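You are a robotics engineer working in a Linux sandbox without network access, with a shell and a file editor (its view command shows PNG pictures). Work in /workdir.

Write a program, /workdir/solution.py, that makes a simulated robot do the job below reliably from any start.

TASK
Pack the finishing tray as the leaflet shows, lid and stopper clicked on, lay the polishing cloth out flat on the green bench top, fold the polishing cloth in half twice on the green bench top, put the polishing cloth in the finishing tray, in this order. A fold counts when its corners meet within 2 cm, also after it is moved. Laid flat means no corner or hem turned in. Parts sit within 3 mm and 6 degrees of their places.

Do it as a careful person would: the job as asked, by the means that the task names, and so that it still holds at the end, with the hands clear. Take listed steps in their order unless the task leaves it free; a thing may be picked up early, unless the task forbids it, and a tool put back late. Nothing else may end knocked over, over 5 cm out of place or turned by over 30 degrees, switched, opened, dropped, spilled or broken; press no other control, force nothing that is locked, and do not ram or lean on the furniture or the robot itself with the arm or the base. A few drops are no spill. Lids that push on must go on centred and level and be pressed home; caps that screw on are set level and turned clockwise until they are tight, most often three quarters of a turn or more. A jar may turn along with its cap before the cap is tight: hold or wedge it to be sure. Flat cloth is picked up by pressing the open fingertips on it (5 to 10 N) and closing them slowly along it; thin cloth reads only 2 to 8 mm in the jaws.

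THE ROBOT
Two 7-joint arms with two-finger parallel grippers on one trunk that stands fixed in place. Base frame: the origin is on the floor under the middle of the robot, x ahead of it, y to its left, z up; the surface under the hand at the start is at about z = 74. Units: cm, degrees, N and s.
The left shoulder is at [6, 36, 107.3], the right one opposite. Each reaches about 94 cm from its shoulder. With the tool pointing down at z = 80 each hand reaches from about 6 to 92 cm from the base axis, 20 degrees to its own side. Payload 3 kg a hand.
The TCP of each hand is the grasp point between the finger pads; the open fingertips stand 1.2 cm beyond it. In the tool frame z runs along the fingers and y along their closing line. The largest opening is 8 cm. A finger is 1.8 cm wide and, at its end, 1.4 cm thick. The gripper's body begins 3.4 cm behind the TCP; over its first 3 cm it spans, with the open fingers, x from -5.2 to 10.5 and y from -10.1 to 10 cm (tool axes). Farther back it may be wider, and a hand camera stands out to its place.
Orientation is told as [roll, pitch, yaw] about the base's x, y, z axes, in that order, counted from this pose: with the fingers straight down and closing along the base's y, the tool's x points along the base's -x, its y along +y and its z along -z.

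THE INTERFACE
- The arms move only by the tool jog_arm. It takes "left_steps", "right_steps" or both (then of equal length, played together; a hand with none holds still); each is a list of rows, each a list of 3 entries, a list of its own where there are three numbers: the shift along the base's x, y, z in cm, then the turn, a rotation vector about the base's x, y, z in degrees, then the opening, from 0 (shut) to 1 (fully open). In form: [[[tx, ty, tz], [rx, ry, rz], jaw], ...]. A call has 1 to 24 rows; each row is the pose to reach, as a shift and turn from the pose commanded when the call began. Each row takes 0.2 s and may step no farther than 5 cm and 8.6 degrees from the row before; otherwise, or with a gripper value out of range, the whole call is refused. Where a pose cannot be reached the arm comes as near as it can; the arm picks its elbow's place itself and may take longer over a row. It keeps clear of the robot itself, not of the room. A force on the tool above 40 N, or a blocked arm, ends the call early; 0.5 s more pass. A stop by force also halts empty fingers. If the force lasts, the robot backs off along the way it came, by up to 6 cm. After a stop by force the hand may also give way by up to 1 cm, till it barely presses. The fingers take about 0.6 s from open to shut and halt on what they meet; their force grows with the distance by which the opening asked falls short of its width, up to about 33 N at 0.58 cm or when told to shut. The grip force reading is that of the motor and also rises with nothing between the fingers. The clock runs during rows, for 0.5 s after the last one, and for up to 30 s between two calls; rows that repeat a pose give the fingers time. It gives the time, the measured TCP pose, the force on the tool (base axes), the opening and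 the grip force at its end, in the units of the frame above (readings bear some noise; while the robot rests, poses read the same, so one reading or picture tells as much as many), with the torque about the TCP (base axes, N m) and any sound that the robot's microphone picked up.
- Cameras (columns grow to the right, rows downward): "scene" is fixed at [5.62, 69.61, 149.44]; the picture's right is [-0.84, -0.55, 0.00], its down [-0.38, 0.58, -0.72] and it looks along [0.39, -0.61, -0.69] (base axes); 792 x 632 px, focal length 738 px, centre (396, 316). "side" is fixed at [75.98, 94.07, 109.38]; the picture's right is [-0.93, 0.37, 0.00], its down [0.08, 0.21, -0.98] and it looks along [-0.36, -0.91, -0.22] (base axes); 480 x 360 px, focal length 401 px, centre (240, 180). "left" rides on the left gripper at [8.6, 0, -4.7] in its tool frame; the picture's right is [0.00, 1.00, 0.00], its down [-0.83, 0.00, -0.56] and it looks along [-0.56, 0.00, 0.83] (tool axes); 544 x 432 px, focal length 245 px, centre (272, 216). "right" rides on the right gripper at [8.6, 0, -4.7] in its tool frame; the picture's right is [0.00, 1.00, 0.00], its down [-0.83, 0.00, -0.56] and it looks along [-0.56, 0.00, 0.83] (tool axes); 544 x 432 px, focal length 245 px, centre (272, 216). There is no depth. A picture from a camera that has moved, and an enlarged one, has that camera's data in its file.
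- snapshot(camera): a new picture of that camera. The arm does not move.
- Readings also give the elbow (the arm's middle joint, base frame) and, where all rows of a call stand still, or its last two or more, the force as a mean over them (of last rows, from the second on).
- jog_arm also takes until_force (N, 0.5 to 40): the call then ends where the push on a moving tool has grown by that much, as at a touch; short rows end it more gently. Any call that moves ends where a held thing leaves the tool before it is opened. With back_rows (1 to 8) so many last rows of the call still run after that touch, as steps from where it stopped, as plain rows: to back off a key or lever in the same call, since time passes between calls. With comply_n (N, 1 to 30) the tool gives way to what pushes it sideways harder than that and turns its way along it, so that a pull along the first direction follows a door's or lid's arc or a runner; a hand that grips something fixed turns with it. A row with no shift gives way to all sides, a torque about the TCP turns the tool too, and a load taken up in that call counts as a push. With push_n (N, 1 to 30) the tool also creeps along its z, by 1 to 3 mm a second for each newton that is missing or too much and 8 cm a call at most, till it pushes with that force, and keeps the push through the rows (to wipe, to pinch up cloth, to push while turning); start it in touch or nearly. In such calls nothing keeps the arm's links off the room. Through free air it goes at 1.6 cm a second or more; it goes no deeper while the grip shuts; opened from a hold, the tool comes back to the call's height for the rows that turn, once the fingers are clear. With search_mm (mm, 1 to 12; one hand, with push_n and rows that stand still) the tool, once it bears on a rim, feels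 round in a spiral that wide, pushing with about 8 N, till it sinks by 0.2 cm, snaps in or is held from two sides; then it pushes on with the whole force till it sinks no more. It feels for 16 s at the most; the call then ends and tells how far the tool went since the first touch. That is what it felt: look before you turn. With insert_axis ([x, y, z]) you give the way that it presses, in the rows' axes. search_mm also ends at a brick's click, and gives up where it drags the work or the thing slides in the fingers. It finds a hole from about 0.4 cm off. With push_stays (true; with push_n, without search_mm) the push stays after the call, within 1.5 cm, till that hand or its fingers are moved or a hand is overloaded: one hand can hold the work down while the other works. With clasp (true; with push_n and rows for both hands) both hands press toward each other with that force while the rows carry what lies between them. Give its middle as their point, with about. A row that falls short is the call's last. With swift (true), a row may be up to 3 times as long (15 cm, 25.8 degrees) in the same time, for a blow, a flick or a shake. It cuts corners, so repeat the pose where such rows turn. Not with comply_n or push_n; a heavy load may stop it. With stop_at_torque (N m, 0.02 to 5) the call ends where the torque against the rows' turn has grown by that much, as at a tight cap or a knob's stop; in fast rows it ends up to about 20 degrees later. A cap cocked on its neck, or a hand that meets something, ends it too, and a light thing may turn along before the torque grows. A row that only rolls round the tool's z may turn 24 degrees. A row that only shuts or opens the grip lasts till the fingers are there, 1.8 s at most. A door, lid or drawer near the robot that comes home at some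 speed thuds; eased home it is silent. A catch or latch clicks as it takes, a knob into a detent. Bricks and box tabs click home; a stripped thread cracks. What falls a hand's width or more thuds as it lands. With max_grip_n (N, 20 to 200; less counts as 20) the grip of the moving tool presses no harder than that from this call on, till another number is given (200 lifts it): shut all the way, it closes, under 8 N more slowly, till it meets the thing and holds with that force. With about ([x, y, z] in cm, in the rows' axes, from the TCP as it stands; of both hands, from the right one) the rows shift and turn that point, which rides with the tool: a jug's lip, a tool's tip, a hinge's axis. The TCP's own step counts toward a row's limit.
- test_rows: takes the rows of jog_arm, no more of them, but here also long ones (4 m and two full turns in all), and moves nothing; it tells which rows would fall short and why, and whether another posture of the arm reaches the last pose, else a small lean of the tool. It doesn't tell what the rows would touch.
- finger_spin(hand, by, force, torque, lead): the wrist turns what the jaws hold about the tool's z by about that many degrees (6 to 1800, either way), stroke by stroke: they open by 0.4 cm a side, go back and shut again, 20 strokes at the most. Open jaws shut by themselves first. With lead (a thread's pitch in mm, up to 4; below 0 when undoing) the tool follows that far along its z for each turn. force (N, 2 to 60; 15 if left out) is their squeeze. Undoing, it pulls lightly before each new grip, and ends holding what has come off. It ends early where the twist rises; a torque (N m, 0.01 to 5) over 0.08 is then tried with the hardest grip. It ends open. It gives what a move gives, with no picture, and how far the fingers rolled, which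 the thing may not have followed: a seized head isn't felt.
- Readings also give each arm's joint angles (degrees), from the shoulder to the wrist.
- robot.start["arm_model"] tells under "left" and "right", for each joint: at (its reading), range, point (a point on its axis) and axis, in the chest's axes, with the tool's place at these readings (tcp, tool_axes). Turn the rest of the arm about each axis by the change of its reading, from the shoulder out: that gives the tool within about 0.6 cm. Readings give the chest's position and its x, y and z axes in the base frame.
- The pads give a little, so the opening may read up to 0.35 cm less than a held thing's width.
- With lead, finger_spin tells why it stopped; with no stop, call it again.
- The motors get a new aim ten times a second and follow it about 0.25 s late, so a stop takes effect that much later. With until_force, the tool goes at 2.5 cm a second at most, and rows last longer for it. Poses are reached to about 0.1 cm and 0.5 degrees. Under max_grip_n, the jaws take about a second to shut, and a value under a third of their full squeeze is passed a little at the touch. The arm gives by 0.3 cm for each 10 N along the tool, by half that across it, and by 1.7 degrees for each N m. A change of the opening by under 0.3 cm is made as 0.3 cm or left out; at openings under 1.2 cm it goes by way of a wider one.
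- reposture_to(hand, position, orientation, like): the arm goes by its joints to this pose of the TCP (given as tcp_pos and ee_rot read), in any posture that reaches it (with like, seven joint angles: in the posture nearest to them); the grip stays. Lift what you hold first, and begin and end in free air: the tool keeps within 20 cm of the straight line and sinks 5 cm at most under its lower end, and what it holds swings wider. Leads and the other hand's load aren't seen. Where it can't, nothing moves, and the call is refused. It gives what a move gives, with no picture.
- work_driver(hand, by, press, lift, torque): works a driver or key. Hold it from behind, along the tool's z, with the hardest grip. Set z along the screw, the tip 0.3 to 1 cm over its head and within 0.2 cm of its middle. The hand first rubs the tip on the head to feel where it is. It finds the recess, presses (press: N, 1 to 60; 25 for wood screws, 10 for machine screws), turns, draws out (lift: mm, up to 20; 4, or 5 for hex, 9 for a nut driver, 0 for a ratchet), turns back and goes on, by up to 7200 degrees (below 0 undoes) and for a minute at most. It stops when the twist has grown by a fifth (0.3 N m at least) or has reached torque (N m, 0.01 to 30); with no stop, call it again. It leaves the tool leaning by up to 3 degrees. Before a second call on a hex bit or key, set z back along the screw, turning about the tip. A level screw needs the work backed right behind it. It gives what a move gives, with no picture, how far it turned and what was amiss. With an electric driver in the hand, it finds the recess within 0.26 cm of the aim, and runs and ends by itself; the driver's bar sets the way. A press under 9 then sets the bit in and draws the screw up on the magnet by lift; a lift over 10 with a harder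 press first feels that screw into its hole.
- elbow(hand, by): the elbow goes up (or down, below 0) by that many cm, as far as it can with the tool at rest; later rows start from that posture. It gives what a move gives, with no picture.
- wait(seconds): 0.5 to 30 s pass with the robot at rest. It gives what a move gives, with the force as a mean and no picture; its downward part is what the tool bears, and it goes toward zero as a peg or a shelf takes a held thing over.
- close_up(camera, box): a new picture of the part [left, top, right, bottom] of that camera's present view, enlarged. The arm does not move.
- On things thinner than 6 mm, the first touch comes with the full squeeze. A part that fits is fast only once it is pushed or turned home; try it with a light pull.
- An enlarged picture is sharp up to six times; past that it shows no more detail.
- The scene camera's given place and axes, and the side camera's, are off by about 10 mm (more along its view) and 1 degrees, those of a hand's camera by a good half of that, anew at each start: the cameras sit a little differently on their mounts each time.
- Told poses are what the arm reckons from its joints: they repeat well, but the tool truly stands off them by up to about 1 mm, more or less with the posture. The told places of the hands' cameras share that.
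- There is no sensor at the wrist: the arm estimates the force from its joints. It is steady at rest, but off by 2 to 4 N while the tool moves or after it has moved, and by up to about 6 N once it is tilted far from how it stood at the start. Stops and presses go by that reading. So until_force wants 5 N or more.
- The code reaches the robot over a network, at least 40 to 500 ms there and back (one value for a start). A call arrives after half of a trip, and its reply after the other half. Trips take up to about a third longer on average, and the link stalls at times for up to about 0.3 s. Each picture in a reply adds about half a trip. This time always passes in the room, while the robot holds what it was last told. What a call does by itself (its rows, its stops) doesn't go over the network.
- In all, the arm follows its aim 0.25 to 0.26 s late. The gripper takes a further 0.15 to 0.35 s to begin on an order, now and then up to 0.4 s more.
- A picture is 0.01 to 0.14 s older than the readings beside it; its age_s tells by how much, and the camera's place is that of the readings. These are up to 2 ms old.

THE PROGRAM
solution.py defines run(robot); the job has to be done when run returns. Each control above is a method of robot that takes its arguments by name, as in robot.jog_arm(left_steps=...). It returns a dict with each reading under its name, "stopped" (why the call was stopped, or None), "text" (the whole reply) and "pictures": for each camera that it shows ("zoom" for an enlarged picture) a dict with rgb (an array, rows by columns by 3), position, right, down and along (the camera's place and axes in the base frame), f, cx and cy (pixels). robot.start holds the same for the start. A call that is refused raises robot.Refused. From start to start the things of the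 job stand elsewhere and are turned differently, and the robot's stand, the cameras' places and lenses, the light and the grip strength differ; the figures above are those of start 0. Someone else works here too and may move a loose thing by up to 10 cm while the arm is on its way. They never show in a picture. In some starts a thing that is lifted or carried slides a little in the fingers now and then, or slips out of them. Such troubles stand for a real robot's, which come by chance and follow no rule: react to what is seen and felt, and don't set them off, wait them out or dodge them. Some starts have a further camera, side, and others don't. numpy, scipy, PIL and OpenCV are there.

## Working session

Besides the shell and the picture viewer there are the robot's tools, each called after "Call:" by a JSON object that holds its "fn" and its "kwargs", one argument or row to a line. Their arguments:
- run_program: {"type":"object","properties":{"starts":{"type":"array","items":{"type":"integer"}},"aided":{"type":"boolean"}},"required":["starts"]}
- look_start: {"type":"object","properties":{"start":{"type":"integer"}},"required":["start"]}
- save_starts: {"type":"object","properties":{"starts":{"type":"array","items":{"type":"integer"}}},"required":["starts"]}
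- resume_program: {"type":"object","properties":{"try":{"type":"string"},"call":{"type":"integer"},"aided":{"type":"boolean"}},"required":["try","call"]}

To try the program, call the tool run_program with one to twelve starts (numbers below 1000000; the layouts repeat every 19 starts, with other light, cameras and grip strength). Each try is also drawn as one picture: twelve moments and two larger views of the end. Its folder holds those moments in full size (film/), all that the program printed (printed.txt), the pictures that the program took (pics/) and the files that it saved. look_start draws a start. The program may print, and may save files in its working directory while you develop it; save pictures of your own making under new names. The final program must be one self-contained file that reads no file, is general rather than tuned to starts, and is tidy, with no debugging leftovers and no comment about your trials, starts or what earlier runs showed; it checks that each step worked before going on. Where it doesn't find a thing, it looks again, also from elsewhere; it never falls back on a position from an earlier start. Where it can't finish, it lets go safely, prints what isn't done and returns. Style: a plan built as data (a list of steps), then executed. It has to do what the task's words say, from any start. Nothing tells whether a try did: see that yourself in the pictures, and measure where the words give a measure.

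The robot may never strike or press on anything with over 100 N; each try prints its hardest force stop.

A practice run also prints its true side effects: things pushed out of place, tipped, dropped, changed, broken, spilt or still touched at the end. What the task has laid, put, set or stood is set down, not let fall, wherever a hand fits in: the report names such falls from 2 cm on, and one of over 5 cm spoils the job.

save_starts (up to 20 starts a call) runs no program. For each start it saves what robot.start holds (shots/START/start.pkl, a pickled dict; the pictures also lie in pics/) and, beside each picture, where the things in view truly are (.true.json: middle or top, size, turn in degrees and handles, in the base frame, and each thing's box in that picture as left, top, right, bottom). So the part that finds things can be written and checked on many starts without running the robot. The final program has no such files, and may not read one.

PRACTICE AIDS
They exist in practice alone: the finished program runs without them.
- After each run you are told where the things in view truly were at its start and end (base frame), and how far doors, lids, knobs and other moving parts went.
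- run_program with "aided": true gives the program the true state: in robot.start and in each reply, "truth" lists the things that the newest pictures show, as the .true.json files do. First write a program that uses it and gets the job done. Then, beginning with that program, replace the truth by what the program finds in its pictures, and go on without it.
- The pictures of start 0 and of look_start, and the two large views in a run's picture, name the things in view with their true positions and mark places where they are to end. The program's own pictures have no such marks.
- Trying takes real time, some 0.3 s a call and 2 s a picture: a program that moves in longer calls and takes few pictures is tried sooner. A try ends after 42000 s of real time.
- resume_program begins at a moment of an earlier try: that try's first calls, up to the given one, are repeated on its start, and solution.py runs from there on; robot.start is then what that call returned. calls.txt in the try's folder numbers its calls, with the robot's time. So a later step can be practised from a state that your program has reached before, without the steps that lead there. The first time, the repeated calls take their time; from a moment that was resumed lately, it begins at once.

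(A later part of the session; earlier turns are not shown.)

View /workdir/v/a.png

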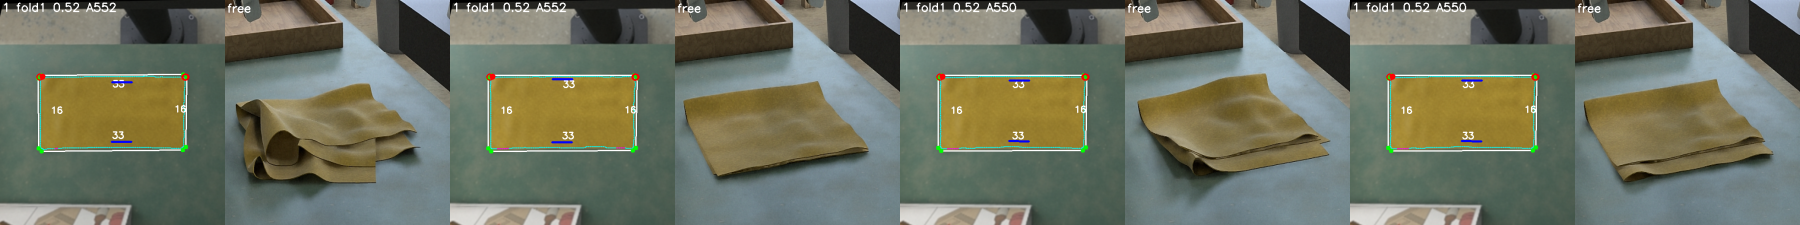

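```bash
cd /workdir && ls && wc -l src/* && cat build.sh && cat src/a_head.py src/b_rig.py
```

```text
__pycache__
build.sh
crop.py
dev.py
exp
last.sh
lg.sh
pics
runs
sheet.py
shots
show.sh
solution.py
src
src_old1
src_old2
src_old3
start0
t1.py
t10.py
t11.py
t12.py
t2.py
t3.py
t4.py
t5.py
t6.py
t7.py
t8.py
t9.py
v
variant.txt
variants.txt
   68 src/a_head.py
  201 src/b_rig.py
  101 src/c_see.py
  320 src/d_parts.py
  215 src/e_bench.py
  358 src/f_pack.py
  191 src/g_sheet.py
  331 src/h_cloth.py
   70 src/i_fold.py
 1855 total
#!/bin/bash
# usage: build.sh [experiment file]
cd /workdir
cat src/[a-y]_*.py > solution.py
if [ -n "$1" ]; then cat exp/common.py "$1" >> solution.py; else cat src/z_*.py >> solution.py; fi
python3 -m py_compile solution.py && wc -l solution.py
from dataclasses import dataclass
from itertools import combinations, product

import numpy as np
import cv2
from scipy import ndimage, optimize
from scipy.spatial.transform import Rotation

HANDS = ("left", "right")
SIDE = {"left": 1.0, "right": -1.0}
OTHER = {"left": "right", "right": "left"}
SHOULDER = {"left": np.array([6.0, 36.0, 107.3]), "right": np.array([6.0, -36.0, 107.3])}
BENCH_Z = 74.0
BENCH_TINT = np.array([0.82, 1.0, 0.87])
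TIP = 1.2
FULL_OPEN = 8.0
TOOL_DOWN = np.diag([-1.0, 1.0, -1.0])
CAMERA_IN_TOOL = np.array([8.6, 0.0, -4.7])
CAMERA_AXES = np.array([[0.0, -0.827, -0.562], [1.0, 0.0, 0.0], [0.0, -0.562, 0.827]])
AHEAD, LEFTWARD, UP = np.eye(3)


class Trouble(Exception):
    """A step could not be carried out."""


def unit(v):
    v = np.asarray(v, float)
    return v / max(np.linalg.norm(v), 1e-9)


def at(xy, z):
    return np.array([xy[0], xy[1], z], float)


def heading(deg):
    return np.array([np.cos(np.radians(deg)), np.sin(np.radians(deg))])


def bearing(v):
    return np.degrees(np.arctan2(v[1], v[0]))


def across(v):
    """The level vector turned a quarter turn to the left."""
    return np.stack([-v[..., 1], v[..., 0]], -1)


def wrap(deg, period=360.0):
    return (deg + period / 2) % period - period / 2


def turn(axis, deg):
    return Rotation.from_rotvec(unit(axis) * np.radians(deg)).as_matrix()


def angle_between(first, second):
    return np.degrees(Rotation.from_matrix(second @ first.T).magnitude())


def tool(yaw=0.0, pitch=0.0, roll=0.0):
    """Tool axes; a positive pitch swings the fingers toward the camera's side."""
    return Rotation.from_euler("xyz", [roll, pitch, yaw], degrees=True).as_matrix() @ TOOL_DOWN


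def tip_height(axes):
    """How far the TCP stands above the fingers' lowest edge."""
    return TIP * abs(axes[2, 2]) + 0.9 * abs(axes[2, 0])


# ---------------------------------------------------------------- cameras

class View:
    """A picture together with the place and axes of the camera that took it."""

    def __init__(self, picture, correction=None, gain=None):
        self.rgb = np.clip(picture["rgb"] * (1.0 if gain is None else gain), 0, 255).astype(np.uint8)
        self.f = float(picture["f"])
        self.centre = np.array([picture["cx"], picture["cy"]], float) - 0.5
        self.told_pos = np.array(picture["position"], float)
        told = np.column_stack([picture["right"], picture["down"], picture["along"]])
        self.told_axes = Rotation.from_matrix(told).as_matrix()
        self.correct(np.zeros(6) if correction is None else correction)

    def correct(self, correction):
        self.pos = self.told_pos + self.told_axes @ correction[:3]
        self.axes = self.told_axes @ Rotation.from_rotvec(np.radians(correction[3:6])).as_matrix()

    def project(self, points):
        local = (np.asarray(points, float) - self.pos) @ self.axes
        return self.centre + self.f * local[..., :2] / np.maximum(local[..., 2:], 1e-3)

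    def rays(self, pixels):
        flat = (np.asarray(pixels, float) - self.centre) / self.f
        return np.concatenate([flat, np.ones(flat.shape[:-1] + (1,))], -1) @ self.axes.T

    def on_plane(self, pixels, z):
        rays = self.rays(pixels)
        return self.pos + rays * ((z - self.pos[2]) / np.minimum(rays[..., 2:], -1e-3))

    def sample(self, image, points, border=0):
        px = np.clip(self.project(points), -1e4, 1e4).astype(np.float32)
        flat = px.reshape(-1, px.shape[-2], 2)
        out = cv2.remap(image, flat[..., 0], flat[..., 1], cv2.INTER_LINEAR,
                        borderMode=cv2.BORDER_CONSTANT, borderValue=border)
        return out.reshape(px.shape[:-1] + image.shape[2:])


class Grid:
    """A level raster over the bench: rows run along the base's x, columns along its y."""

    def __init__(self, low, high, cell):
        self.low, self.cell = np.array(low, float), cell
        self.shape = tuple(np.ceil((np.array(high) - self.low) / cell).astype(int) + 1)

    def points(self, z):
        return self.world(np.moveaxis(np.indices(self.shape), 0, -1), z)

    def world(self, cells, z=None):
        xy = self.low + self.cell * np.asarray(cells, float)
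        return xy if z is None else np.concatenate([xy, np.full(xy.shape[:-1] + (1,), z)], -1)

    def cells(self, xy):
        return (np.asarray(xy, float)[..., :2] - self.low) / self.cell


# ---------------------------------------------------------------- arms

NEAREST, FARTHEST = 22.3, 69.0
LONGEST_ROW = 4.9


def stretch(hand, position, axes):
    """How far the wrist would stand from the shoulder."""
    arm = position - 20.7 * axes[:, 2] - SHOULDER[hand]
    along = arm @ axes[:, 2]
    return np.hypot(np.linalg.norm(arm - along * axes[:, 2]) - 8.8, along)


def yaw_of(hand, axes):
    """The tool's yaw, counted the way round that this hand's last joint can take."""
    return wrap(bearing(axes[:, 1]) - 90 + 50 * SIDE[hand]) - 50 * SIDE[hand]


def twist(hand, position, axes):
    """The last joint's turn from the arm's plane; positive toward its nearer stop."""
    return SIDE[hand] * (yaw_of(hand, axes) - bearing(position - SHOULDER[hand]))


def between(hand, first, last, share):
    """Tool axes on the way from first to last, turning the way round that the last joint can take."""
    yaws = yaw_of(hand, first), yaw_of(hand, last)
    leans = turn(UP, -yaws[0]) @ first, turn(UP, -yaws[1]) @ last
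    change = Rotation.from_matrix(leans[1] @ leans[0].T).as_rotvec()
    return turn(UP, yaws[0] + share * (yaws[1] - yaws[0])) @ Rotation.from_rotvec(share * change).as_matrix() @ leans[0]


def reachable(hand, position, axes):
    """Whether the hand can take this pose and rise straight up from it."""
    nearest = min(stretch(hand, position + UP * rise, axes) for rise in (0, 6, 12, 18))
    return (nearest > NEAREST + 0.5 and stretch(hand, position, axes) < FARTHEST
            and -185 < twist(hand, position, axes) < 108)


def keep_off(hand, position, axes):
    """The position, moved away from the shoulder if the elbow could not fold that far."""
    while stretch(hand, position, axes) < NEAREST:
        position = position + 0.2 * unit(at(position - 20.7 * axes[:, 2] - SHOULDER[hand], 0))
    return position


class Rig:
    """The two arms and their cameras, driven by poses in the base frame."""

    def __init__(self, robot):
        self.robot = robot
        self.state = dict(robot.start)
        self.jaw = {h: min(1.0, self.width(h) / FULL_OPEN) for h in HANDS}
        pictures = robot.start["pictures"] or {h: robot.snapshot(camera=h)["pictures"][h] for h in HANDS}
        self.lens = {h: (pictures[h]["f"], np.array([pictures[h]["cx"], pictures[h]["cy"]])) for h in HANDS}
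        self.correction = {}
        self.gain = {}
        self.heard = ""

    def call(self, name, **arguments):
        reply = getattr(self.robot, name)(**arguments)
        if "left_tcp_pos" in reply:
            self.state = reply
        self.heard += str(reply.get("heard") or "")
        return reply

    def pos(self, hand):
        return np.array(self.state[hand + "_tcp_pos"], float)

    def axes(self, hand):
        roll, pitch, yaw = self.state[hand + "_ee_rot"]
        return tool(yaw, pitch, roll)

    def width(self, hand):
        return self.state[hand + "_grip_width"]

    def force(self, hand):
        return np.array(self.state[hand + "_wrist_force"], float)

    def rows(self, paths, step, swing):
        """Rows for {hand: [(position, axes, opening), ...]}; None keeps a part of the pose."""
        now = {h: (self.pos(h), self.axes(h), self.jaw[h]) for h in paths}
        origin = dict(now)
        rows = {h: [] for h in paths}
        for leg in zip(*paths.values()):
            goal = {h: tuple(old if new is None else new for old, new in zip(now[h], pose))
                    for h, pose in zip(paths, leg)}
            spin = {h: Rotation.from_matrix(goal[h][1] @ now[h][1].T).as_rotvec() for h in paths}
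            count = max(max(np.linalg.norm(goal[h][0] - now[h][0]) / step,
                            np.degrees(np.linalg.norm(spin[h])) / swing) for h in paths)
            count = max(1, int(np.ceil(count - 1e-6)))
            for h in paths:
                for share in np.arange(1, count + 1) / count:
                    axes = Rotation.from_rotvec(share * spin[h]).as_matrix() @ now[h][1]
                    before = (rows[h] or [origin[h]])[-1][0]
                    shift = keep_off(h, now[h][0] + share * (goal[h][0] - now[h][0]), axes) - before
                    rows[h].append((before + unit(shift) * min(np.linalg.norm(shift), LONGEST_ROW), axes,
                                    now[h][2] + share * (goal[h][2] - now[h][2])))
            now = goal
        return origin, rows

    def follow(self, paths, step=4.0, swing=8.0, **options):
        """Move the hands together through their waypoints; ends early where a call is stopped."""
        origin, rows = self.rows(paths, step, swing)
        total = len(next(iter(rows.values())))
        size = int(np.ceil(total / np.ceil(total / 24)))
        for first in range(0, total, size):
            steps = {}
            for h in paths:
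                chunk = rows[h][first:first + size]
                steps[h + "_steps"] = [
                    [(p - origin[h][0]).tolist(),
                     Rotation.from_matrix(axes @ origin[h][1].T).as_rotvec(degrees=True).tolist(),
                     float(np.clip(jaw, 0, 1))] for p, axes, jaw in chunk]
                origin[h] = chunk[-1]
                self.jaw[h] = chunk[-1][2]
            reply = self.call("jog_arm", **steps, **options)
            if reply["stopped"]:
                break
        return reply

    def move(self, hand, position=None, axes=None, jaw=None, **options):
        return self.follow({hand: [(position, axes, jaw)]}, **options)

    def raise_elbows(self):
        """Bring back an elbow that has swung in toward the other arm."""
        for h in HANDS:
            wrist = self.pos(h) - 20.7 * self.axes(h)[:, 2] - SHOULDER[h]
            if SIDE[h] * (self.state[h + "_elbow"] - SHOULDER[h])[:2] @ across(unit(wrist[:2])) < -6:
                self.call("elbow", hand=h, by=20)

    def look(self, camera):
        picture = self.call("snapshot", camera=camera)["pictures"][camera]
        return View(picture, self.correction.get(camera), self.gain.get(camera))

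    def close_look(self, hand, point, radius):
        """An enlarged picture, from the hand's camera, of what lies round this point."""
        local = ((point - self.pos(hand)) @ self.axes(hand) - CAMERA_IN_TOOL) @ CAMERA_AXES
        focal, centre = self.lens[hand]
        half = min(focal * radius / local[2] / centre[1], 1.0) * centre
        middle = np.clip(centre + focal * local[:2] / local[2], half, 2 * centre - half)
        box = [int(round(edge)) for edge in (*(middle - half), *(middle + half))]
        picture = self.call("close_up", camera=hand, box=box)["pictures"]["zoom"]
        return View(picture, self.correction.get(hand), self.gain.get(hand))
```

```bash
cd /workdir && cat src/c_see.py src/d_parts.py
```

```text
# ---------------------------------------------------------------- colours and calibration

def hsv(rgb, blur=0.8):
    """Hue in degrees, saturation and value from 0 to 1."""
    smooth = cv2.GaussianBlur(rgb.astype(np.float32) / 255, (0, 0), blur)
    return np.moveaxis(cv2.cvtColor(smooth, cv2.COLOR_RGB2HSV), -1, 0)


def is_bench(rgb):
    hue, sat, val = hsv(rgb, 2.0)
    return (hue > 75) & (hue < 190) & (sat > 0.1) & (val > 0.08)


def white_balance(views):
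    """Channel gains that give the bench top its own green."""
    seen = np.median(np.concatenate([v.rgb[is_bench(v.rgb)] for v in views]), 0)
    return BENCH_TINT * seen[1] / seen


def colours(view):
    """Masks of the colours that the things of the job have."""
    hue, sat, val = hsv(view.rgb)
    green = (hue > 85) & (hue < 185) & (sat > 0.11) & (val > 0.05)
    level = np.median(val[green]) if green.any() else 0.3
    hue = wrap(hue)
    return {
        "green": green,
        "yellow": (hue > 39) & (hue < 66) & (sat > 0.4),
        "red": (hue > -20) & (hue < 11) & (sat > 0.42),
        "brown": (hue > 8) & (hue < 27) & (sat > 0.45) & (val < 1.5 * level),
        "tan": (hue > 22) & (hue < 41) & (sat > 0.33) & (sat < 0.72),
        "black": ~green & (sat < 0.33) & (val < 0.85 * level),
        "white": ~green & (sat < 0.22) & (val > 0.95 * level),
    }


def bench_texture(view, grid):
    """The bench's speckle as seen from straight above, and where it is in view."""
    points = grid.points(BENCH_Z)
    seen = cv2.erode(is_bench(view.rgb).astype(np.uint8), np.ones((5, 5), np.uint8))
    seen = view.sample(seen, points) > 0
    grey = np.log(view.sample(view.rgb[..., :2].astype(np.float32).mean(-1), points) + 8)
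    weight = seen.astype(np.float32)
    coarse = cv2.GaussianBlur(grey * weight, (0, 0), 8) / (cv2.GaussianBlur(weight, (0, 0), 8) + 1e-4)
    return cv2.GaussianBlur((grey - coarse) * weight, (0, 0), 1.2), seen


def peak(score):
    """The best place in a score image, to a fraction of a cell."""
    r, c = np.unravel_index(np.argmax(score), score.shape)
    if not (0 < r < score.shape[0] - 1 and 0 < c < score.shape[1] - 1):
        return None
    lines = (score[r - 1:r + 2, c], score[r, c - 1:c + 2])
    return np.array([r, c]) + [0.5 * (a - z) / min(a - 2 * m + z, -1e-9) for a, m, z in lines]


def speckle_matches(views, grid, reach, half=24):
    """Pixel pairs (view, pixel, view, pixel) that show the same spot of the bench."""
    maps = [bench_texture(v, grid) for v in views]
    whole = [cv2.erode(seen.astype(np.uint8), np.ones((2 * half + 1,) * 2, np.uint8)) > 0 for _, seen in maps]
    wide = half + int(reach / grid.cell)
    matches = []
    for i in range(len(views)):
        for j in range(i):
            for r in range(wide, grid.shape[0] - wide, 28):
                for c in range(wide, grid.shape[1] - wide, 28):
                    if not (whole[i][r, c] and whole[j][r, c]):
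                        continue
                    score = cv2.matchTemplate(maps[j][0][r - wide:r + wide + 1, c - wide:c + wide + 1],
                                              maps[i][0][r - half:r + half + 1, c - half:c + half + 1],
                                              cv2.TM_CCOEFF_NORMED)
                    best = peak(score) if score.max() > 0.45 else None
                    if best is not None:
                        spots = grid.world([[r, c], np.array([r, c]) + best - (wide - half)], BENCH_Z)
                        matches.append((i, views[i].project(spots[0]), j, views[j].project(spots[1])))
    return matches


def fit_mount(views, centre):
    """The camera's offset on its mount that makes the views agree, the misfit and the match count."""
    grid = Grid(np.array(centre[:2]) - 20, np.array(centre[:2]) + 20, 0.1)
    correction = np.zeros(6)
    for reach, tolerance in ((3.5, 0.3), (1.0, 0.06), (0.5, 0.04)):
        matches = speckle_matches(views, grid, reach)
        if len(matches) < 20:
            return correction, np.inf, len(matches)
        first, a, second, b = (np.array(column) for column in zip(*matches))

        def misfit(trial):
            gaps = np.zeros((len(matches), 2))
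            for k, view in enumerate(views):
                view.correct(trial)
                gaps[first == k] += view.on_plane(a[first == k], BENCH_Z)[:, :2]
                gaps[second == k] -= view.on_plane(b[second == k], BENCH_Z)[:, :2]
            return np.concatenate([gaps.ravel(), 0.05 * trial])

        correction = optimize.least_squares(misfit, correction, loss="cauchy", f_scale=tolerance).x
        error = np.median(np.abs(misfit(correction)))
    return correction, error, len(matches)


# ---------------------------------------------------------------- the kit's parts

def ring(radius, z, centre=(0.0, 0.0)):
    angles = np.linspace(0, 2 * np.pi, 48, endpoint=False)
    return np.column_stack([centre[0] + radius * np.cos(angles), centre[1] + radius * np.sin(angles),
                            np.full(48, float(z))])


def frame(length, width, z, centre=(0.0, 0.0)):
    return np.array([[centre[0] + a * length / 2, centre[1] + b * width / 2, z]
                     for a, b in ((1, 1), (-1, 1), (-1, -1), (1, -1))], float)


def solid(*loops):
    return np.concatenate(loops)


def drum(radius, low, high):
    return solid(ring(radius, low), ring(radius, high))


@dataclass(frozen=True, eq=False)
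class Part:
    """Heights count from the part's foot.

    grip and head are (width, height) of the places to hold it by when it stands and when it has fallen.
    Each outline is a point set whose hull shows as an edge; each paint is one whose hull has these colours
    (none for bare metal).
    A patch (colours, height, inner radius, outer radius, weight) is a ring that tells the part from afar.
    """
    name: str
    height: float
    radius: float
    grip: tuple
    outlines: tuple
    paints: tuple
    patches: tuple
    round: bool = True
    head: tuple = None
    tilts: tuple = (0,)

    @property
    def hull(self):
        return solid(*self.outlines, *(points for _, points in self.paints))


TIN = Part("wax tin", 4.0, 2.6, (5.2, 3.2), (ring(2.42, 4.0), drum(2.6, 0, 4.0)),
           ((("yellow",), ring(2.42, 4.0)), (("red",), drum(2.6, 0.9, 2.9)),
            ((), drum(2.6, 0, 0.9)), ((), drum(2.6, 2.9, 4.0))),
           (((("yellow",), 4.0, 0.0, 2.1, 1.0), (("yellow",), 4.0, 2.9, 3.6, -1.0)),
            ((("red",), 3.6, 0.0, 0.9, 1.3), (("red",), 3.6, 1.9, 2.8, -1.2))),
           head=(5.2, 2.0), tilts=(0, 90))
LID = Part("wax tin lid", 1.3, 2.9, (5.8, 1.45), (drum(2.9, 0, 1.2),),
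           ((("red",), drum(2.9, 0, 1.2)),),
           (((("red",), 1.0, 0.0, 2.6, 1.0), (("red",), 1.0, 3.9, 4.6, -1.0)),))
BOTTLE = Part("teak oil bottle", 8.2, 1.85, (3.7, 5.4), (ring(0.65, 8.2), ring(1.0, 8.2), drum(1.85, 0, 5.4)),
              ((("brown", "white"), solid(drum(1.85, 0, 5.4), ring(1.0, 6.8))), (("brown", "black"), drum(1.0, 6.8, 8.2))),
              (((("brown",), 6.0, 0.0, 1.2, 0.6), (("brown", "white"), 1.0, 0.0, 1.5, 0.2),
                (("brown", "black"), 7.9, 0.0, 0.8, 0.2), (("brown",), 6.0, 3.4, 4.2, -1.0)),
               ((("brown", "white"), 1.9, 0.0, 1.7, 0.45), (("brown",), 1.9, 0.0, 4.0, 1.0),
                (("brown", "white"), 1.9, 5.2, 6.0, -1.5))),
              head=(2.0, 7.7), tilts=(0, 90))
STOPPER = Part("bottle stopper", 2.4, 1.2, (2.4, 2.3), (drum(1.2, 1.2, 2.3),),
               ((("black",), drum(1.2, 1.2, 2.35)), (("tan",), drum(0.63, 0, 1.2))),
               (((("black",), 2.0, 0.0, 1.0, 1.0), (("black",), 2.0, 2.0, 2.8, -1.5)),
                ((("black", "tan"), 1.2, 0.0, 1.0, 0.25), (("black",), 1.2, 0.0, 1.3, 1.0),
                 (("black",), 1.2, 2.1, 2.7, -1.5))),
               head=(2.4, 1.8), tilts=(0, 65, 90, 180))
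BLOCK = Part("cork rubbing block", 3.6, 3.4, (5.6, 3.2), (solid(frame(4.0, 5.6, 0), frame(4.0, 5.6, 3.6)),),
             ((("tan",), solid(frame(4.0, 5.6, 0), frame(4.0, 5.6, 3.6))),),
             (((("tan",), 3.4, 0.0, 1.9, 0.5), (("tan",), 0.2, 0.0, 1.9, 0.5), (("tan",), 1.8, 4.8, 5.6, -1.0)),),
             round=False)
PARTS = (TIN, LID, BOTTLE, STOPPER, BLOCK)

TRAY_SIZE = (30.0, 23.0)
TRAY_HEIGHT = 2.8
BAY_SIDE = 21.4
BAY_FLOOR = 0.6
POCKET_FLOOR = 1.2
CLOTH_BAY = (-3.5, 0.0)
POCKETS = {TIN: (11.1, 7.6), BOTTLE: (11.1, -0.2), BLOCK: (11.1, -7.6)}
CAP_SEATS = {LID: (TIN, 3.15), STOPPER: (BOTTLE, 7.0)}
TRAY_OUTLINES = (frame(*TRAY_SIZE, TRAY_HEIGHT), frame(BAY_SIDE, BAY_SIDE, TRAY_HEIGHT, CLOTH_BAY),
                 ring(2.72, TRAY_HEIGHT, POCKETS[TIN]), ring(1.97, TRAY_HEIGHT, POCKETS[BOTTLE]),
                 frame(5.8, 4.2, TRAY_HEIGHT, POCKETS[BLOCK]))


@dataclass
class Place:
    """Where a thing is: the middle of its foot, its turn, and its tilt toward the way it is turned."""
    foot: np.ndarray
    yaw: float = 0.0
    tilt: float = 0.0
    score: float = 0.0

    @property
    def axes(self):
        return turn(UP, self.yaw) @ turn(LEFTWARD, self.tilt)

    def point(self, xy=(0.0, 0.0), z=0.0):
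        return self.foot + self.axes @ at(xy, z)


def resting(part, ground, yaw=0.0, tilt=0.0):
    """The place of the part when it rests with its middle over this point."""
    place = Place(np.zeros(3), yaw, tilt)
    lowest = (part.hull @ place.axes[2]).min()
    return Place(ground - at(place.point(z=part.height / 2), lowest), yaw, tilt)


class Edges:
    """Scores how well outlines fall on the edges of a picture."""

    def __init__(self, view, blur):
        self.view = view
        smooth = np.log(cv2.GaussianBlur(view.rgb.astype(np.float32), (0, 0), blur) + 20)
        self.slopes = [cv2.Sobel(smooth, cv2.CV_32F, *order, scale=blur / 8) for order in ((1, 0), (0, 1))]

    def trace(self, outlines, foot, axes, spacing=0.25):
        """Points along the outlines, and the picture's normals at them."""
        points, normals = [], []
        for outline in outlines:
            world = foot + outline @ axes.T
            hull = world[cv2.convexHull(self.view.project(world).astype(np.float32), returnPoints=False).ravel()]
            hull = np.vstack([hull, hull[:1]])
            run = np.r_[0, np.cumsum(np.linalg.norm(np.diff(hull, axis=0), axis=1))]
            stops = np.arange(spacing / 2, run[-1], spacing)
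            along = np.column_stack([np.interp(stops, run, hull[:, k]) for k in range(3)])
            pixels = self.view.project(along)
            tangent = np.roll(pixels, -1, 0) - np.roll(pixels, 1, 0)
            points.append(along)
            normals.append(tangent[:, ::-1] * [1, -1] / (np.linalg.norm(tangent, axis=1, keepdims=True) + 1e-9))
        return np.concatenate(points), np.concatenate(normals)

    def score(self, points, normals):
        gx, gy = (self.view.sample(slope, points) for slope in self.slopes)
        across = gx * normals[:, :1] + gy * normals[:, 1:]
        return np.sqrt(np.linalg.norm(across, axis=-1)).mean(-1)


def refine(view, outlines, guess, reach, spin=0.0):
    """The place near the guess, shifted and spun on the level, at which the outlines fall on edges."""
    middle = solid(*outlines).mean(0)
    outlines = [outline - middle for outline in outlines]
    pivot = guess.foot + guess.axes @ middle
    per_cm = view.f / max((pivot - view.pos) @ view.axes[:, 2], 1.0)
    size = np.linalg.norm(solid(*outlines), axis=1).max()
    cell, turned = reach / 7, 0.0
    while True:
        edges = Edges(view, max(0.9, 0.6 * cell * per_cm))
        steps = np.stack(np.meshgrid(*[np.arange(-7, 8) * cell] * 2, 0.0), -1).reshape(-1, 3)
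        notch = np.degrees(1.5 * cell / size)
        best = (-1.0,)
        for angle in np.arange(-np.ceil(spin / notch), np.ceil(spin / notch) + 1) * notch:
            points, normals = edges.trace(outlines, pivot, turn(UP, turned + angle) @ guess.axes)
            scores = edges.score(points + steps[:, None], normals)
            best = max(best, (scores.max(), angle, int(scores.argmax())))
        pivot, turned = pivot + steps[best[2]], turned + best[1]
        if cell < 0.02:
            return Place(pivot - turn(UP, turned) @ guess.axes @ middle, guess.yaw + turned, guess.tilt, best[0])
        cell, spin = cell / 3.5, min(spin, 1.5 * notch)


def overlap(view, seen, scale, part, place):
    """For each pixel, how well the part's colours match the seen ones with the part's middle shifted there."""
    middle = view.project(place.point(z=part.height / 2))
    hulls = [(view.project(place.foot + points @ place.axes.T) - middle) * scale for _, points in part.paints]
    half = int(np.abs(solid(*hulls)).max()) + 7
    eye = (view.pos - place.foot) @ place.axes[:, 2]
    labels = np.zeros((2 * half + 1,) * 2, np.uint8)
    for k in np.argsort([-abs(points[:, 2].mean() - eye) for _, points in part.paints]):
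        corners = cv2.convexHull(np.round(16 * (hulls[k] + half)).astype(np.int32))
        cv2.fillConvexPoly(labels, corners, int(k) + 1 if part.paints[k][0] else 0, shift=4)
    near = ndimage.binary_dilation(labels, iterations=6)
    common = stray = 0.0
    for k, layer in enumerate(seen):
        elsewhere = near & ((labels == 0) | (part is STOPPER) & (labels != k + 1))
        common = common + cv2.filter2D(layer, -1, (labels == k + 1).astype(np.float32), borderType=cv2.BORDER_CONSTANT)
        stray = stray + cv2.filter2D(layer, -1, elsewhere.astype(np.float32), borderType=cv2.BORDER_CONSTANT)
    return common / (np.count_nonzero(labels) + stray + 1e-6)


def silhouette(view, points, place):
    """The mask of the picture that the hull of these points of a part covers."""
    inside = np.zeros(view.rgb.shape[:2], np.uint8)
    cv2.fillConvexPoly(inside, cv2.convexHull(view.project(place.foot + points @ place.axes.T).astype(np.int32)), 1)
    return inside > 0


def painted_share(view, part, place):
    """How much of the part's first paint shows its colours in the picture."""
    (names, points), masks = part.paints[0], colours(view)
    return np.any([masks[name] for name in names], 0)[silhouette(view, points, place)].mean()


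def edge_grain(view):
    """The direction of the edge at each pixel as a complex number, whatever its sign and contrast."""
    gx, gy = Edges(view, 1.3).slopes
    grain = ((gx + 1j * gy) ** 2).sum(-1)
    return grain / (np.abs(grain) + 1e-3)


def recognise(view, part, ground, reach=3.0):
    """The part's exact place and attitude near this point of the ground, or None."""
    scale = min(1.0, 9 * np.linalg.norm(view.pos - ground) / view.f)
    masks = colours(view)
    seen = [cv2.resize(np.any([masks[n] for n in names], 0).astype(np.float32), None, fx=scale, fy=scale,
                       interpolation=cv2.INTER_AREA) for names, _ in part.paints if names]
    pixels = (np.moveaxis(np.indices(seen[0].shape)[::-1], 0, -1) + 0.5) / scale - 0.5
    attitudes = [(yaw, tilt) for tilt in part.tilts
                 for yaw in (range(0, 360, 15) if tilt % 180 else [0] if part.round else range(0, 180, 10))]
    best = Place(ground)
    for span in (reach, 1.0):
        found = []
        for yaw, tilt in attitudes:
            place = resting(part, ground, yaw, tilt)
            spots = view.on_plane(pixels, place.point(z=part.height / 2)[2])[..., :2]
            score = overlap(view, seen, scale, part, place) * (np.linalg.norm(spots - ground[:2], axis=-1) < span)
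            found.append((score.max(), yaw, tilt, spots.reshape(-1, 2)[score.argmax()]))
        score, yaw, tilt, xy = max(found, key=lambda match: match[0])
        ground = at(xy, ground[2])
        best = resting(part, ground, yaw, tilt)
    if score < 0.4:
        return None
    outlines = part.outlines + ((part.paints[1][1],) if best.tilt else ())
    best = refine(view, outlines, best, 0.6, 0.0 if part.round and best.tilt % 180 == 0 else 15.0)
    return best if best.score > 0.15 else None


def clear_of_fingers(view):
    """The part of a hand camera's picture that the fingers cannot cover."""
    rows = (np.arange(view.rgb.shape[0]) - view.centre[1]) / view.f
    return np.repeat((rows < 0.27)[:, None], view.rgb.shape[1], 1)


def likeness(patches, views, grid, ground):
    """For each cell, how much the views look as if a part with these patches were there (about 0 to 1)."""
    total, count = np.zeros(grid.shape), np.zeros(grid.shape)
    for view in views:
        masks, score = colours(view), np.zeros(grid.shape)
        seen = np.ones(grid.shape, bool)
        for names, z, inner, outer, weight in patches:
            span = np.arange(-np.ceil(outer / grid.cell), np.ceil(outer / grid.cell) + 1) * grid.cell
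            radius = np.hypot(*np.meshgrid(span, span))
            kernel = ((radius >= inner) & (radius <= outer)).astype(np.float32)
            points = ground + UP * z
            layer = view.sample(np.any([masks[n] for n in names], 0).astype(np.float32), points)
            score += weight * cv2.filter2D(layer, -1, kernel / kernel.sum())
            if weight > 0:
                visible = view.sample(clear_of_fingers(view).astype(np.float32), points)
                seen &= cv2.filter2D(visible, -1, kernel / kernel.sum()) > 0.95
        total += score * seen
        count += seen
    return total / np.maximum(count, 1)


def spot(part, views, grid, ground, allowed):
    """The part's rough place among the allowed points of the ground, or None."""
    best = Place(None, score=0.5)
    for patches in part.patches:
        score = ndimage.gaussian_filter(likeness(patches, views, grid, ground), 0.25 / grid.cell) * allowed
        cell = np.unravel_index(np.argmax(score), score.shape)
        if best.score < min(score[cell] - 0.1 * (best.foot is not None), 0.65):
            best = Place(ground[cell], score=score[cell])
    return None if best.foot is None else best


def largest(mask):
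    labels, count = ndimage.label(mask)
    return labels == 1 + np.argmax(np.bincount(labels.ravel())[1:]) if count else mask


def vote(views, grid, name, z):
    """The share of the views that see this colour at each cell."""
    points = grid.points(z)
    seen = [view.sample(clear_of_fingers(view).astype(np.float32), points) for view in views]
    hits = [view.sample(colours(view)[name].astype(np.float32), points) for view in views]
    return sum(h * s for h, s in zip(hits, seen)) / np.maximum(sum(seen), 0.5)


def find_tray(views, grid):
    wood = vote(views, grid, "tan", BENCH_Z + TRAY_HEIGHT) > 0.4
    disc = np.ones((int(6 / grid.cell),) * 2, bool)
    wood = ndimage.binary_fill_holes(ndimage.binary_closing(wood, np.ones((3, 3))))
    labels, count = ndimage.label(ndimage.binary_opening(wood, disc))
    best = None
    for label in range(1, count + 1):
        centre, size, angle = cv2.minAreaRect(grid.world(np.argwhere(labels == label)).astype(np.float32))
        if np.abs(np.sort(size)[::-1] - TRAY_SIZE).max() > 4.5:
            continue
        yaw = wrap(angle + (90 if size[1] > size[0] else 0), 180)
        for view in views:
            for flip in (0, 180):
                place = refine(view, TRAY_OUTLINES, Place(at(centre, BENCH_Z), yaw + flip), 2.0, 3.0)
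                best = place if best is None or place.score > best.score else best
    return best


def find_bench(views, grid):
    """The lowest and highest x and y of the green top."""
    green = ndimage.binary_opening(vote(views, grid, "green", BENCH_Z) > 0.3, np.ones((5, 5)))
    cells = grid.world(np.argwhere(largest(green)))
    return np.percentile(cells, 0.1, 0), np.percentile(cells, 99.9, 0)


def find_leaflet(views, grid, bench):
    """The two ends of the line on which the leaflet's face stands on the bench."""
    xy = grid.points(BENCH_Z)[..., :2]
    on_bench = np.all((xy > bench[0] + 3) & (xy < bench[1] - 2), -1)
    paper = largest(ndimage.binary_opening((vote(views, grid, "white", BENCH_Z) > 0.5) & on_bench))
    columns = np.flatnonzero(paper.any(0))
    if len(columns) * grid.cell < 20:
        return None
    front = grid.world(np.column_stack([paper.argmax(0)[columns], columns]))
    line = optimize.least_squares(lambda p: np.polyval(p, front[:, 1]) - front[:, 0],
                                  [0.0, np.median(front[:, 0])], loss="cauchy", f_scale=0.3).x
    ys = front[np.abs(np.polyval(line, front[:, 1]) - front[:, 0]) < 1.0, 1]
    return np.array([[np.polyval(line, y), y] for y in (ys.min(), ys.max())])
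```

```bash
cd /workdir && cat src/e_bench.py
```

```text
# ---------------------------------------------------------------- the workplace

LEAFLET_RISE = np.array([13.4, 0.0, 26.5])
HEAP_HEIGHT = 7.5


def clearance(points, position, axes, opening):
    """The gap between the hand, with its fingers this far apart, and the points."""
    local = (points - position) @ axes
    local[:, 1] = np.abs(local[:, 1])
    half = opening / 2
    boxes = (((-1.0, half, -1.0), (1.0, half + 1.5, TIP)), ((-1.1, half, -3.4), (1.1, half + 2.7, -1.0)),
             ((-3.6, 0, -11.0), (3.6, 10.3, -3.4)), ((-5.4, 0, -10.0), (10.8, 3.0, -3.4)),
             ((-6.5, 0, -28.0), (6.5, 6.5, -9.0)))
    return min(np.linalg.norm(np.maximum(0, np.maximum(low - local, local - high)), axis=1).min()
               for low, high in map(np.array, boxes))


def hand_points(position, axes):
    """Points on the hand and wrist, for the other hand to keep clear of."""
    body = [[x, y, z] for x in (-3.6, 3.6) for y in np.linspace(-10.3, 10.3, 7) for z in (-3.4, -7, -11)]
    camera = [[x, y, z] for x in (-5.4, 7, 10.8) for y in (-3, 3) for z in (-3.4, -10)]
    wrist = [ring(6.5, z)[::6] for z in (-12, -20, -28)]
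    return position + np.vstack([body, camera, *wrist]) @ axes.T


def body_points(part, place):
    """Points on the part's surface, to keep clear of."""
    if part.round:
        layers = [ring(1.2 if part is BOTTLE and z > 6.5 else part.radius, z)[::2]
                  for z in np.arange(part.height, 0, -0.7)]
    else:
        layers = [[[x, y, z] for x in np.linspace(-2, 2, 5) for y in np.linspace(-2.8, 2.8, 7)]
                  for z in np.arange(part.height, 0, -0.9)]
    return place.foot + np.concatenate(layers) @ place.axes.T


def eye_pose(point, yaw, pitch):
    """The tool pose that puts the hand's camera at this point."""
    axes = tool(yaw, pitch)
    return np.asarray(point, float) - axes @ CAMERA_IN_TOOL, axes


class Workplace:
    """What is known of the bench and the things on it, and moves that keep clear of them."""

    def __init__(self, rig):
        self.rig = rig
        self.grid = Grid((10, -80), (105, 68), 0.25)
        self.bench = self.leaflet = self.tray = None
        self.places = {}
        self.heap = np.zeros((0, 3))

    def backdrop(self):
        """Points on the leaflet and on the wall behind the bench."""
        foot = np.linspace(at(self.leaflet[0], BENCH_Z), at(self.leaflet[1], BENCH_Z), 30)
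        leaflet = foot + np.linspace(0, 1, 22)[:, None, None] * LEAFLET_RISE
        wall = [[self.bench[1][0], y, z] for y in np.arange(-60, 70, 4.0) for z in np.arange(75, 135, 4.0)]
        return np.vstack([leaflet.reshape(-1, 3), wall])

    def clutter(self, but=None):
        """Points on the tray's rim, the heaped cloth and the parts."""
        rim = np.array([[x, y, TRAY_HEIGHT] for x in np.linspace(-15, 15, 31) for y in np.linspace(-11.5, 11.5, 24)
                        if x > 6.9 or x < -14 or abs(y) > 10.6])
        parts = [body_points(part, place) for part, place in self.places.items() if part is not but]
        return np.vstack([self.tray.foot + rim @ self.tray.axes.T, self.heap, *parts])

    def obstacles(self, but=None):
        return np.vstack([self.backdrop(), self.clutter(but)])

    def tray_local(self, xy):
        return (np.asarray(xy, float)[..., :2] - self.tray.foot[:2]) @ self.tray.axes[:2, :2]

    def in_bay(self, xy, margin=0.0):
        return np.all(np.abs(self.tray_local(xy) - CLOTH_BAY) < BAY_SIDE / 2 - margin, -1)

    def on_tray(self, xy, margin=0.0):
        return np.all(np.abs(self.tray_local(xy)) < np.array(TRAY_SIZE) / 2 + margin, -1)

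    def ground(self, xy):
        """The points of the bench, the tray's bay or its pocketed shelf on which things would rest here."""
        xy = np.asarray(xy, float)[..., :2]
        shelf = self.tray_local(xy)[..., 0] > CLOTH_BAY[0] + BAY_SIDE / 2
        z = BENCH_Z + self.on_tray(xy) * np.where(shelf, TRAY_HEIGHT, BAY_FLOOR)
        return np.concatenate([xy, z[..., None]], -1)

    def open_bench(self, xy, margin=0.0):
        """Whether these points are on the green top, off the tray and not under the leaflet."""
        xy = np.asarray(xy, float)[..., :2]
        inside = np.all((xy > self.bench[0] + margin) & (xy < self.bench[1] - margin), -1)
        face = np.interp(xy[..., 1], self.leaflet[:, 1], self.leaflet[:, 0])
        behind = ((xy[..., 0] > face - margin) & (xy[..., 1] > self.leaflet[0, 1] - margin)
                  & (xy[..., 1] < self.leaflet[1, 1] + margin))
        return inside & ~self.on_tray(xy, margin) & ~behind

    def travel(self, hand, position, axes, jaw=None, height=None):
        """Go up, across and down, at a height that clears the leaflet."""
        rig = self.rig
        start, first = rig.pos(hand), rig.axes(hand)
        height = max(start[2], position[2]) if height is None else height
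        backdrop = self.backdrop()
        poses = [(start + share * (position - start), between(hand, first, axes, share))
                 for share in np.linspace(0.1, 0.9, 9)]
        while height < 112 and min(clearance(backdrop, at(p, height), a, FULL_OPEN) for p, a in poses) < 1.0:
            height += 2.0
        path = [(at(start, height), None, None)] if abs(height - start[2]) > 0.3 else []
        path += [(at(poses[4][0], height), poses[4][1], jaw), (at(position, height), axes, jaw)]
        if abs(height - position[2]) > 0.01:
            path.append((position, axes, jaw))
        rig.follow({hand: path})
        if np.linalg.norm(rig.pos(hand) - position) > 1.5:
            self.recover(hand, position, axes)

    def recover(self, hand, position, axes):
        """Reach a pose in free air by way of the joints after the straight way fell short."""
        rig = self.rig
        rig.move(hand, at(rig.pos(hand), max(rig.pos(hand)[2], 100.0)))
        above = at(position, max(position[2], 100.0))
        orientation = Rotation.from_matrix(axes @ TOOL_DOWN).as_euler("xyz", degrees=True)
        try:
            rig.call("reposture_to", hand=hand, position=above.tolist(), orientation=orientation.tolist())
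        except rig.robot.Refused as refusal:
            raise Trouble(f"the {hand} hand cannot reach {np.round(position)}") from refusal
        rig.move(hand, position, axes)
        if np.linalg.norm(rig.pos(hand) - position) > 1.5:
            raise Trouble(f"the {hand} hand cannot reach {np.round(position)}")

    def park(self, hand):
        """Put the hand up and out of the other one's way."""
        rest = np.array([38.0, 58.0 * SIDE[hand], 116.0])
        if np.linalg.norm(self.rig.pos(hand) - rest) > 2:
            self.travel(hand, rest, tool(), height=max(self.rig.pos(hand)[2], 102.0))

    def lift_hands(self, z=102.0):
        rig = self.rig
        if min(rig.pos(h)[2] for h in HANDS) < z - 1:
            rig.follow({h: [(at(rig.pos(h), max(rig.pos(h)[2], z)), None, None)] for h in HANDS})

    def views_from(self, poses):
        """Bring both open hands to these poses, high over the bench, and take their pictures."""
        rig = self.rig
        self.lift_hands()
        rig.follow({h: [((rig.pos(h) + position) / 2, between(h, rig.axes(h), axes, 0.5), 1.0), (position, axes, 1.0)]
                    for h, (position, axes) in poses.items()})
        for h, (position, axes) in poses.items():
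            if np.linalg.norm(rig.pos(h) - position) > 6 or angle_between(rig.axes(h), axes) > 15:
                self.recover(h, position, axes)
        return [rig.look(h) for h in HANDS]

    def overview(self, apart=27.0, z=112.0):
        """Pictures of the whole bench from both hands."""
        return [view for x, pitch in ((52.0, -5.0), (46.0, 28.0)) for view in
                self.views_from({h: (np.array([x, apart * SIDE[h], z]), tool(0, pitch)) for h in HANDS})]

    def map_fixtures(self, views):
        self.bench = find_bench(views, self.grid)
        self.leaflet = find_leaflet(views, self.grid, self.bench)
        self.tray = find_tray(views, self.grid)
        if self.leaflet is None or self.tray is None:
            raise Trouble("the tray or the leaflet is not in sight")

    def map_things(self, views, parts, ruled_out=()):
        """Note where these parts and the cloth lie, on the open bench or on the tray."""
        ground = self.ground(self.grid.points(BENCH_Z))
        allowed = self.open_bench(ground, 0.5)
        yellow = (vote(views, self.grid, "yellow", BENCH_Z + 2) > 0.4) & allowed
        cloth = largest(ndimage.binary_opening(yellow, np.ones((5, 5))))
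        cells = self.grid.world(np.argwhere(cloth[::4, ::4]) * 4, BENCH_Z)
        depth = ndimage.distance_transform_edt(cloth)[::4, ::4][cloth[::4, ::4]] * self.grid.cell
        tops = np.minimum(3.5 + 1.5 * depth, HEAP_HEIGHT)
        self.heap = np.vstack([cells + np.outer(tops * share, UP) for share in (0.3, 0.65, 1.0)])
        allowed &= ~ndimage.binary_erosion(cloth, iterations=8)
        self.places = {part: place for part, place in self.places.items() if part not in parts}
        for part in sorted(parts, key=lambda part: part is TIN):
            cells = allowed | (self.on_tray(ground, -0.8) & (part is not BLOCK))
            taken = [(place.foot, other.radius + 1.0) for other, place in self.places.items()]
            for xy, radius in taken + [(xy, 2.5) for missed, xy in ruled_out if missed is part]:
                cells = cells & (np.linalg.norm(ground[..., :2] - xy[:2], axis=-1) > radius)
            place = spot(part, views, self.grid, ground, cells)
            if place is not None:
                self.places[part] = place

    def calibrate(self):
        """Find each hand camera's true seat from views of the bench's speckle."""
        rig = self.rig
        x = float(np.clip(self.leaflet[:, 0].min() - 20, 40, 50))
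        low = self.tray.foot[1] + 16
        centres = {"left": np.array([x, low + 44]), "right": np.array([x, low])}
        views = {h: [] for h in HANDS}
        for shift, z, yaw, pitch in (((2, 0), 104, 0, 25), ((2, -8), 87, 0, 0), ((2, 8), 87, 0, 0),
                                     ((0, 6), 89, -75, 10), ((2, 0), 88, 0, 30), ((0, -6), 89, 75, 10)):
            rig.follow({h: [(at(centres[h] + shift, z), tool(yaw, pitch), 1.0)] for h in HANDS})
            for h in HANDS:
                views[h].append(rig.look(h))
        rig.follow({h: [(at(centres[h], 100), tool(), 1.0)] for h in HANDS})
        for h in HANDS:
            correction, misfit, _ = fit_mount(views[h], centres[h])
            if misfit > 0.1 or np.abs(correction).max() > 3.0:
                raise Trouble(f"the {h} camera's views of the bench do not agree")
            rig.correction[h] = correction

    def survey(self):
        rig = self.rig
        rig.gain = {}
        views = self.overview()
        rig.gain = {h: white_balance(views[k::2]) for k, h in enumerate(HANDS)}
        for view, hand in zip(views, HANDS * 2):
            view.rgb = np.clip(view.rgb * rig.gain[hand], 0, 255).astype(np.uint8)
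        self.map_fixtures(views)
        self.calibrate()
        views = self.overview()
        self.map_fixtures(views)
        self.map_things(views, PARTS)
```

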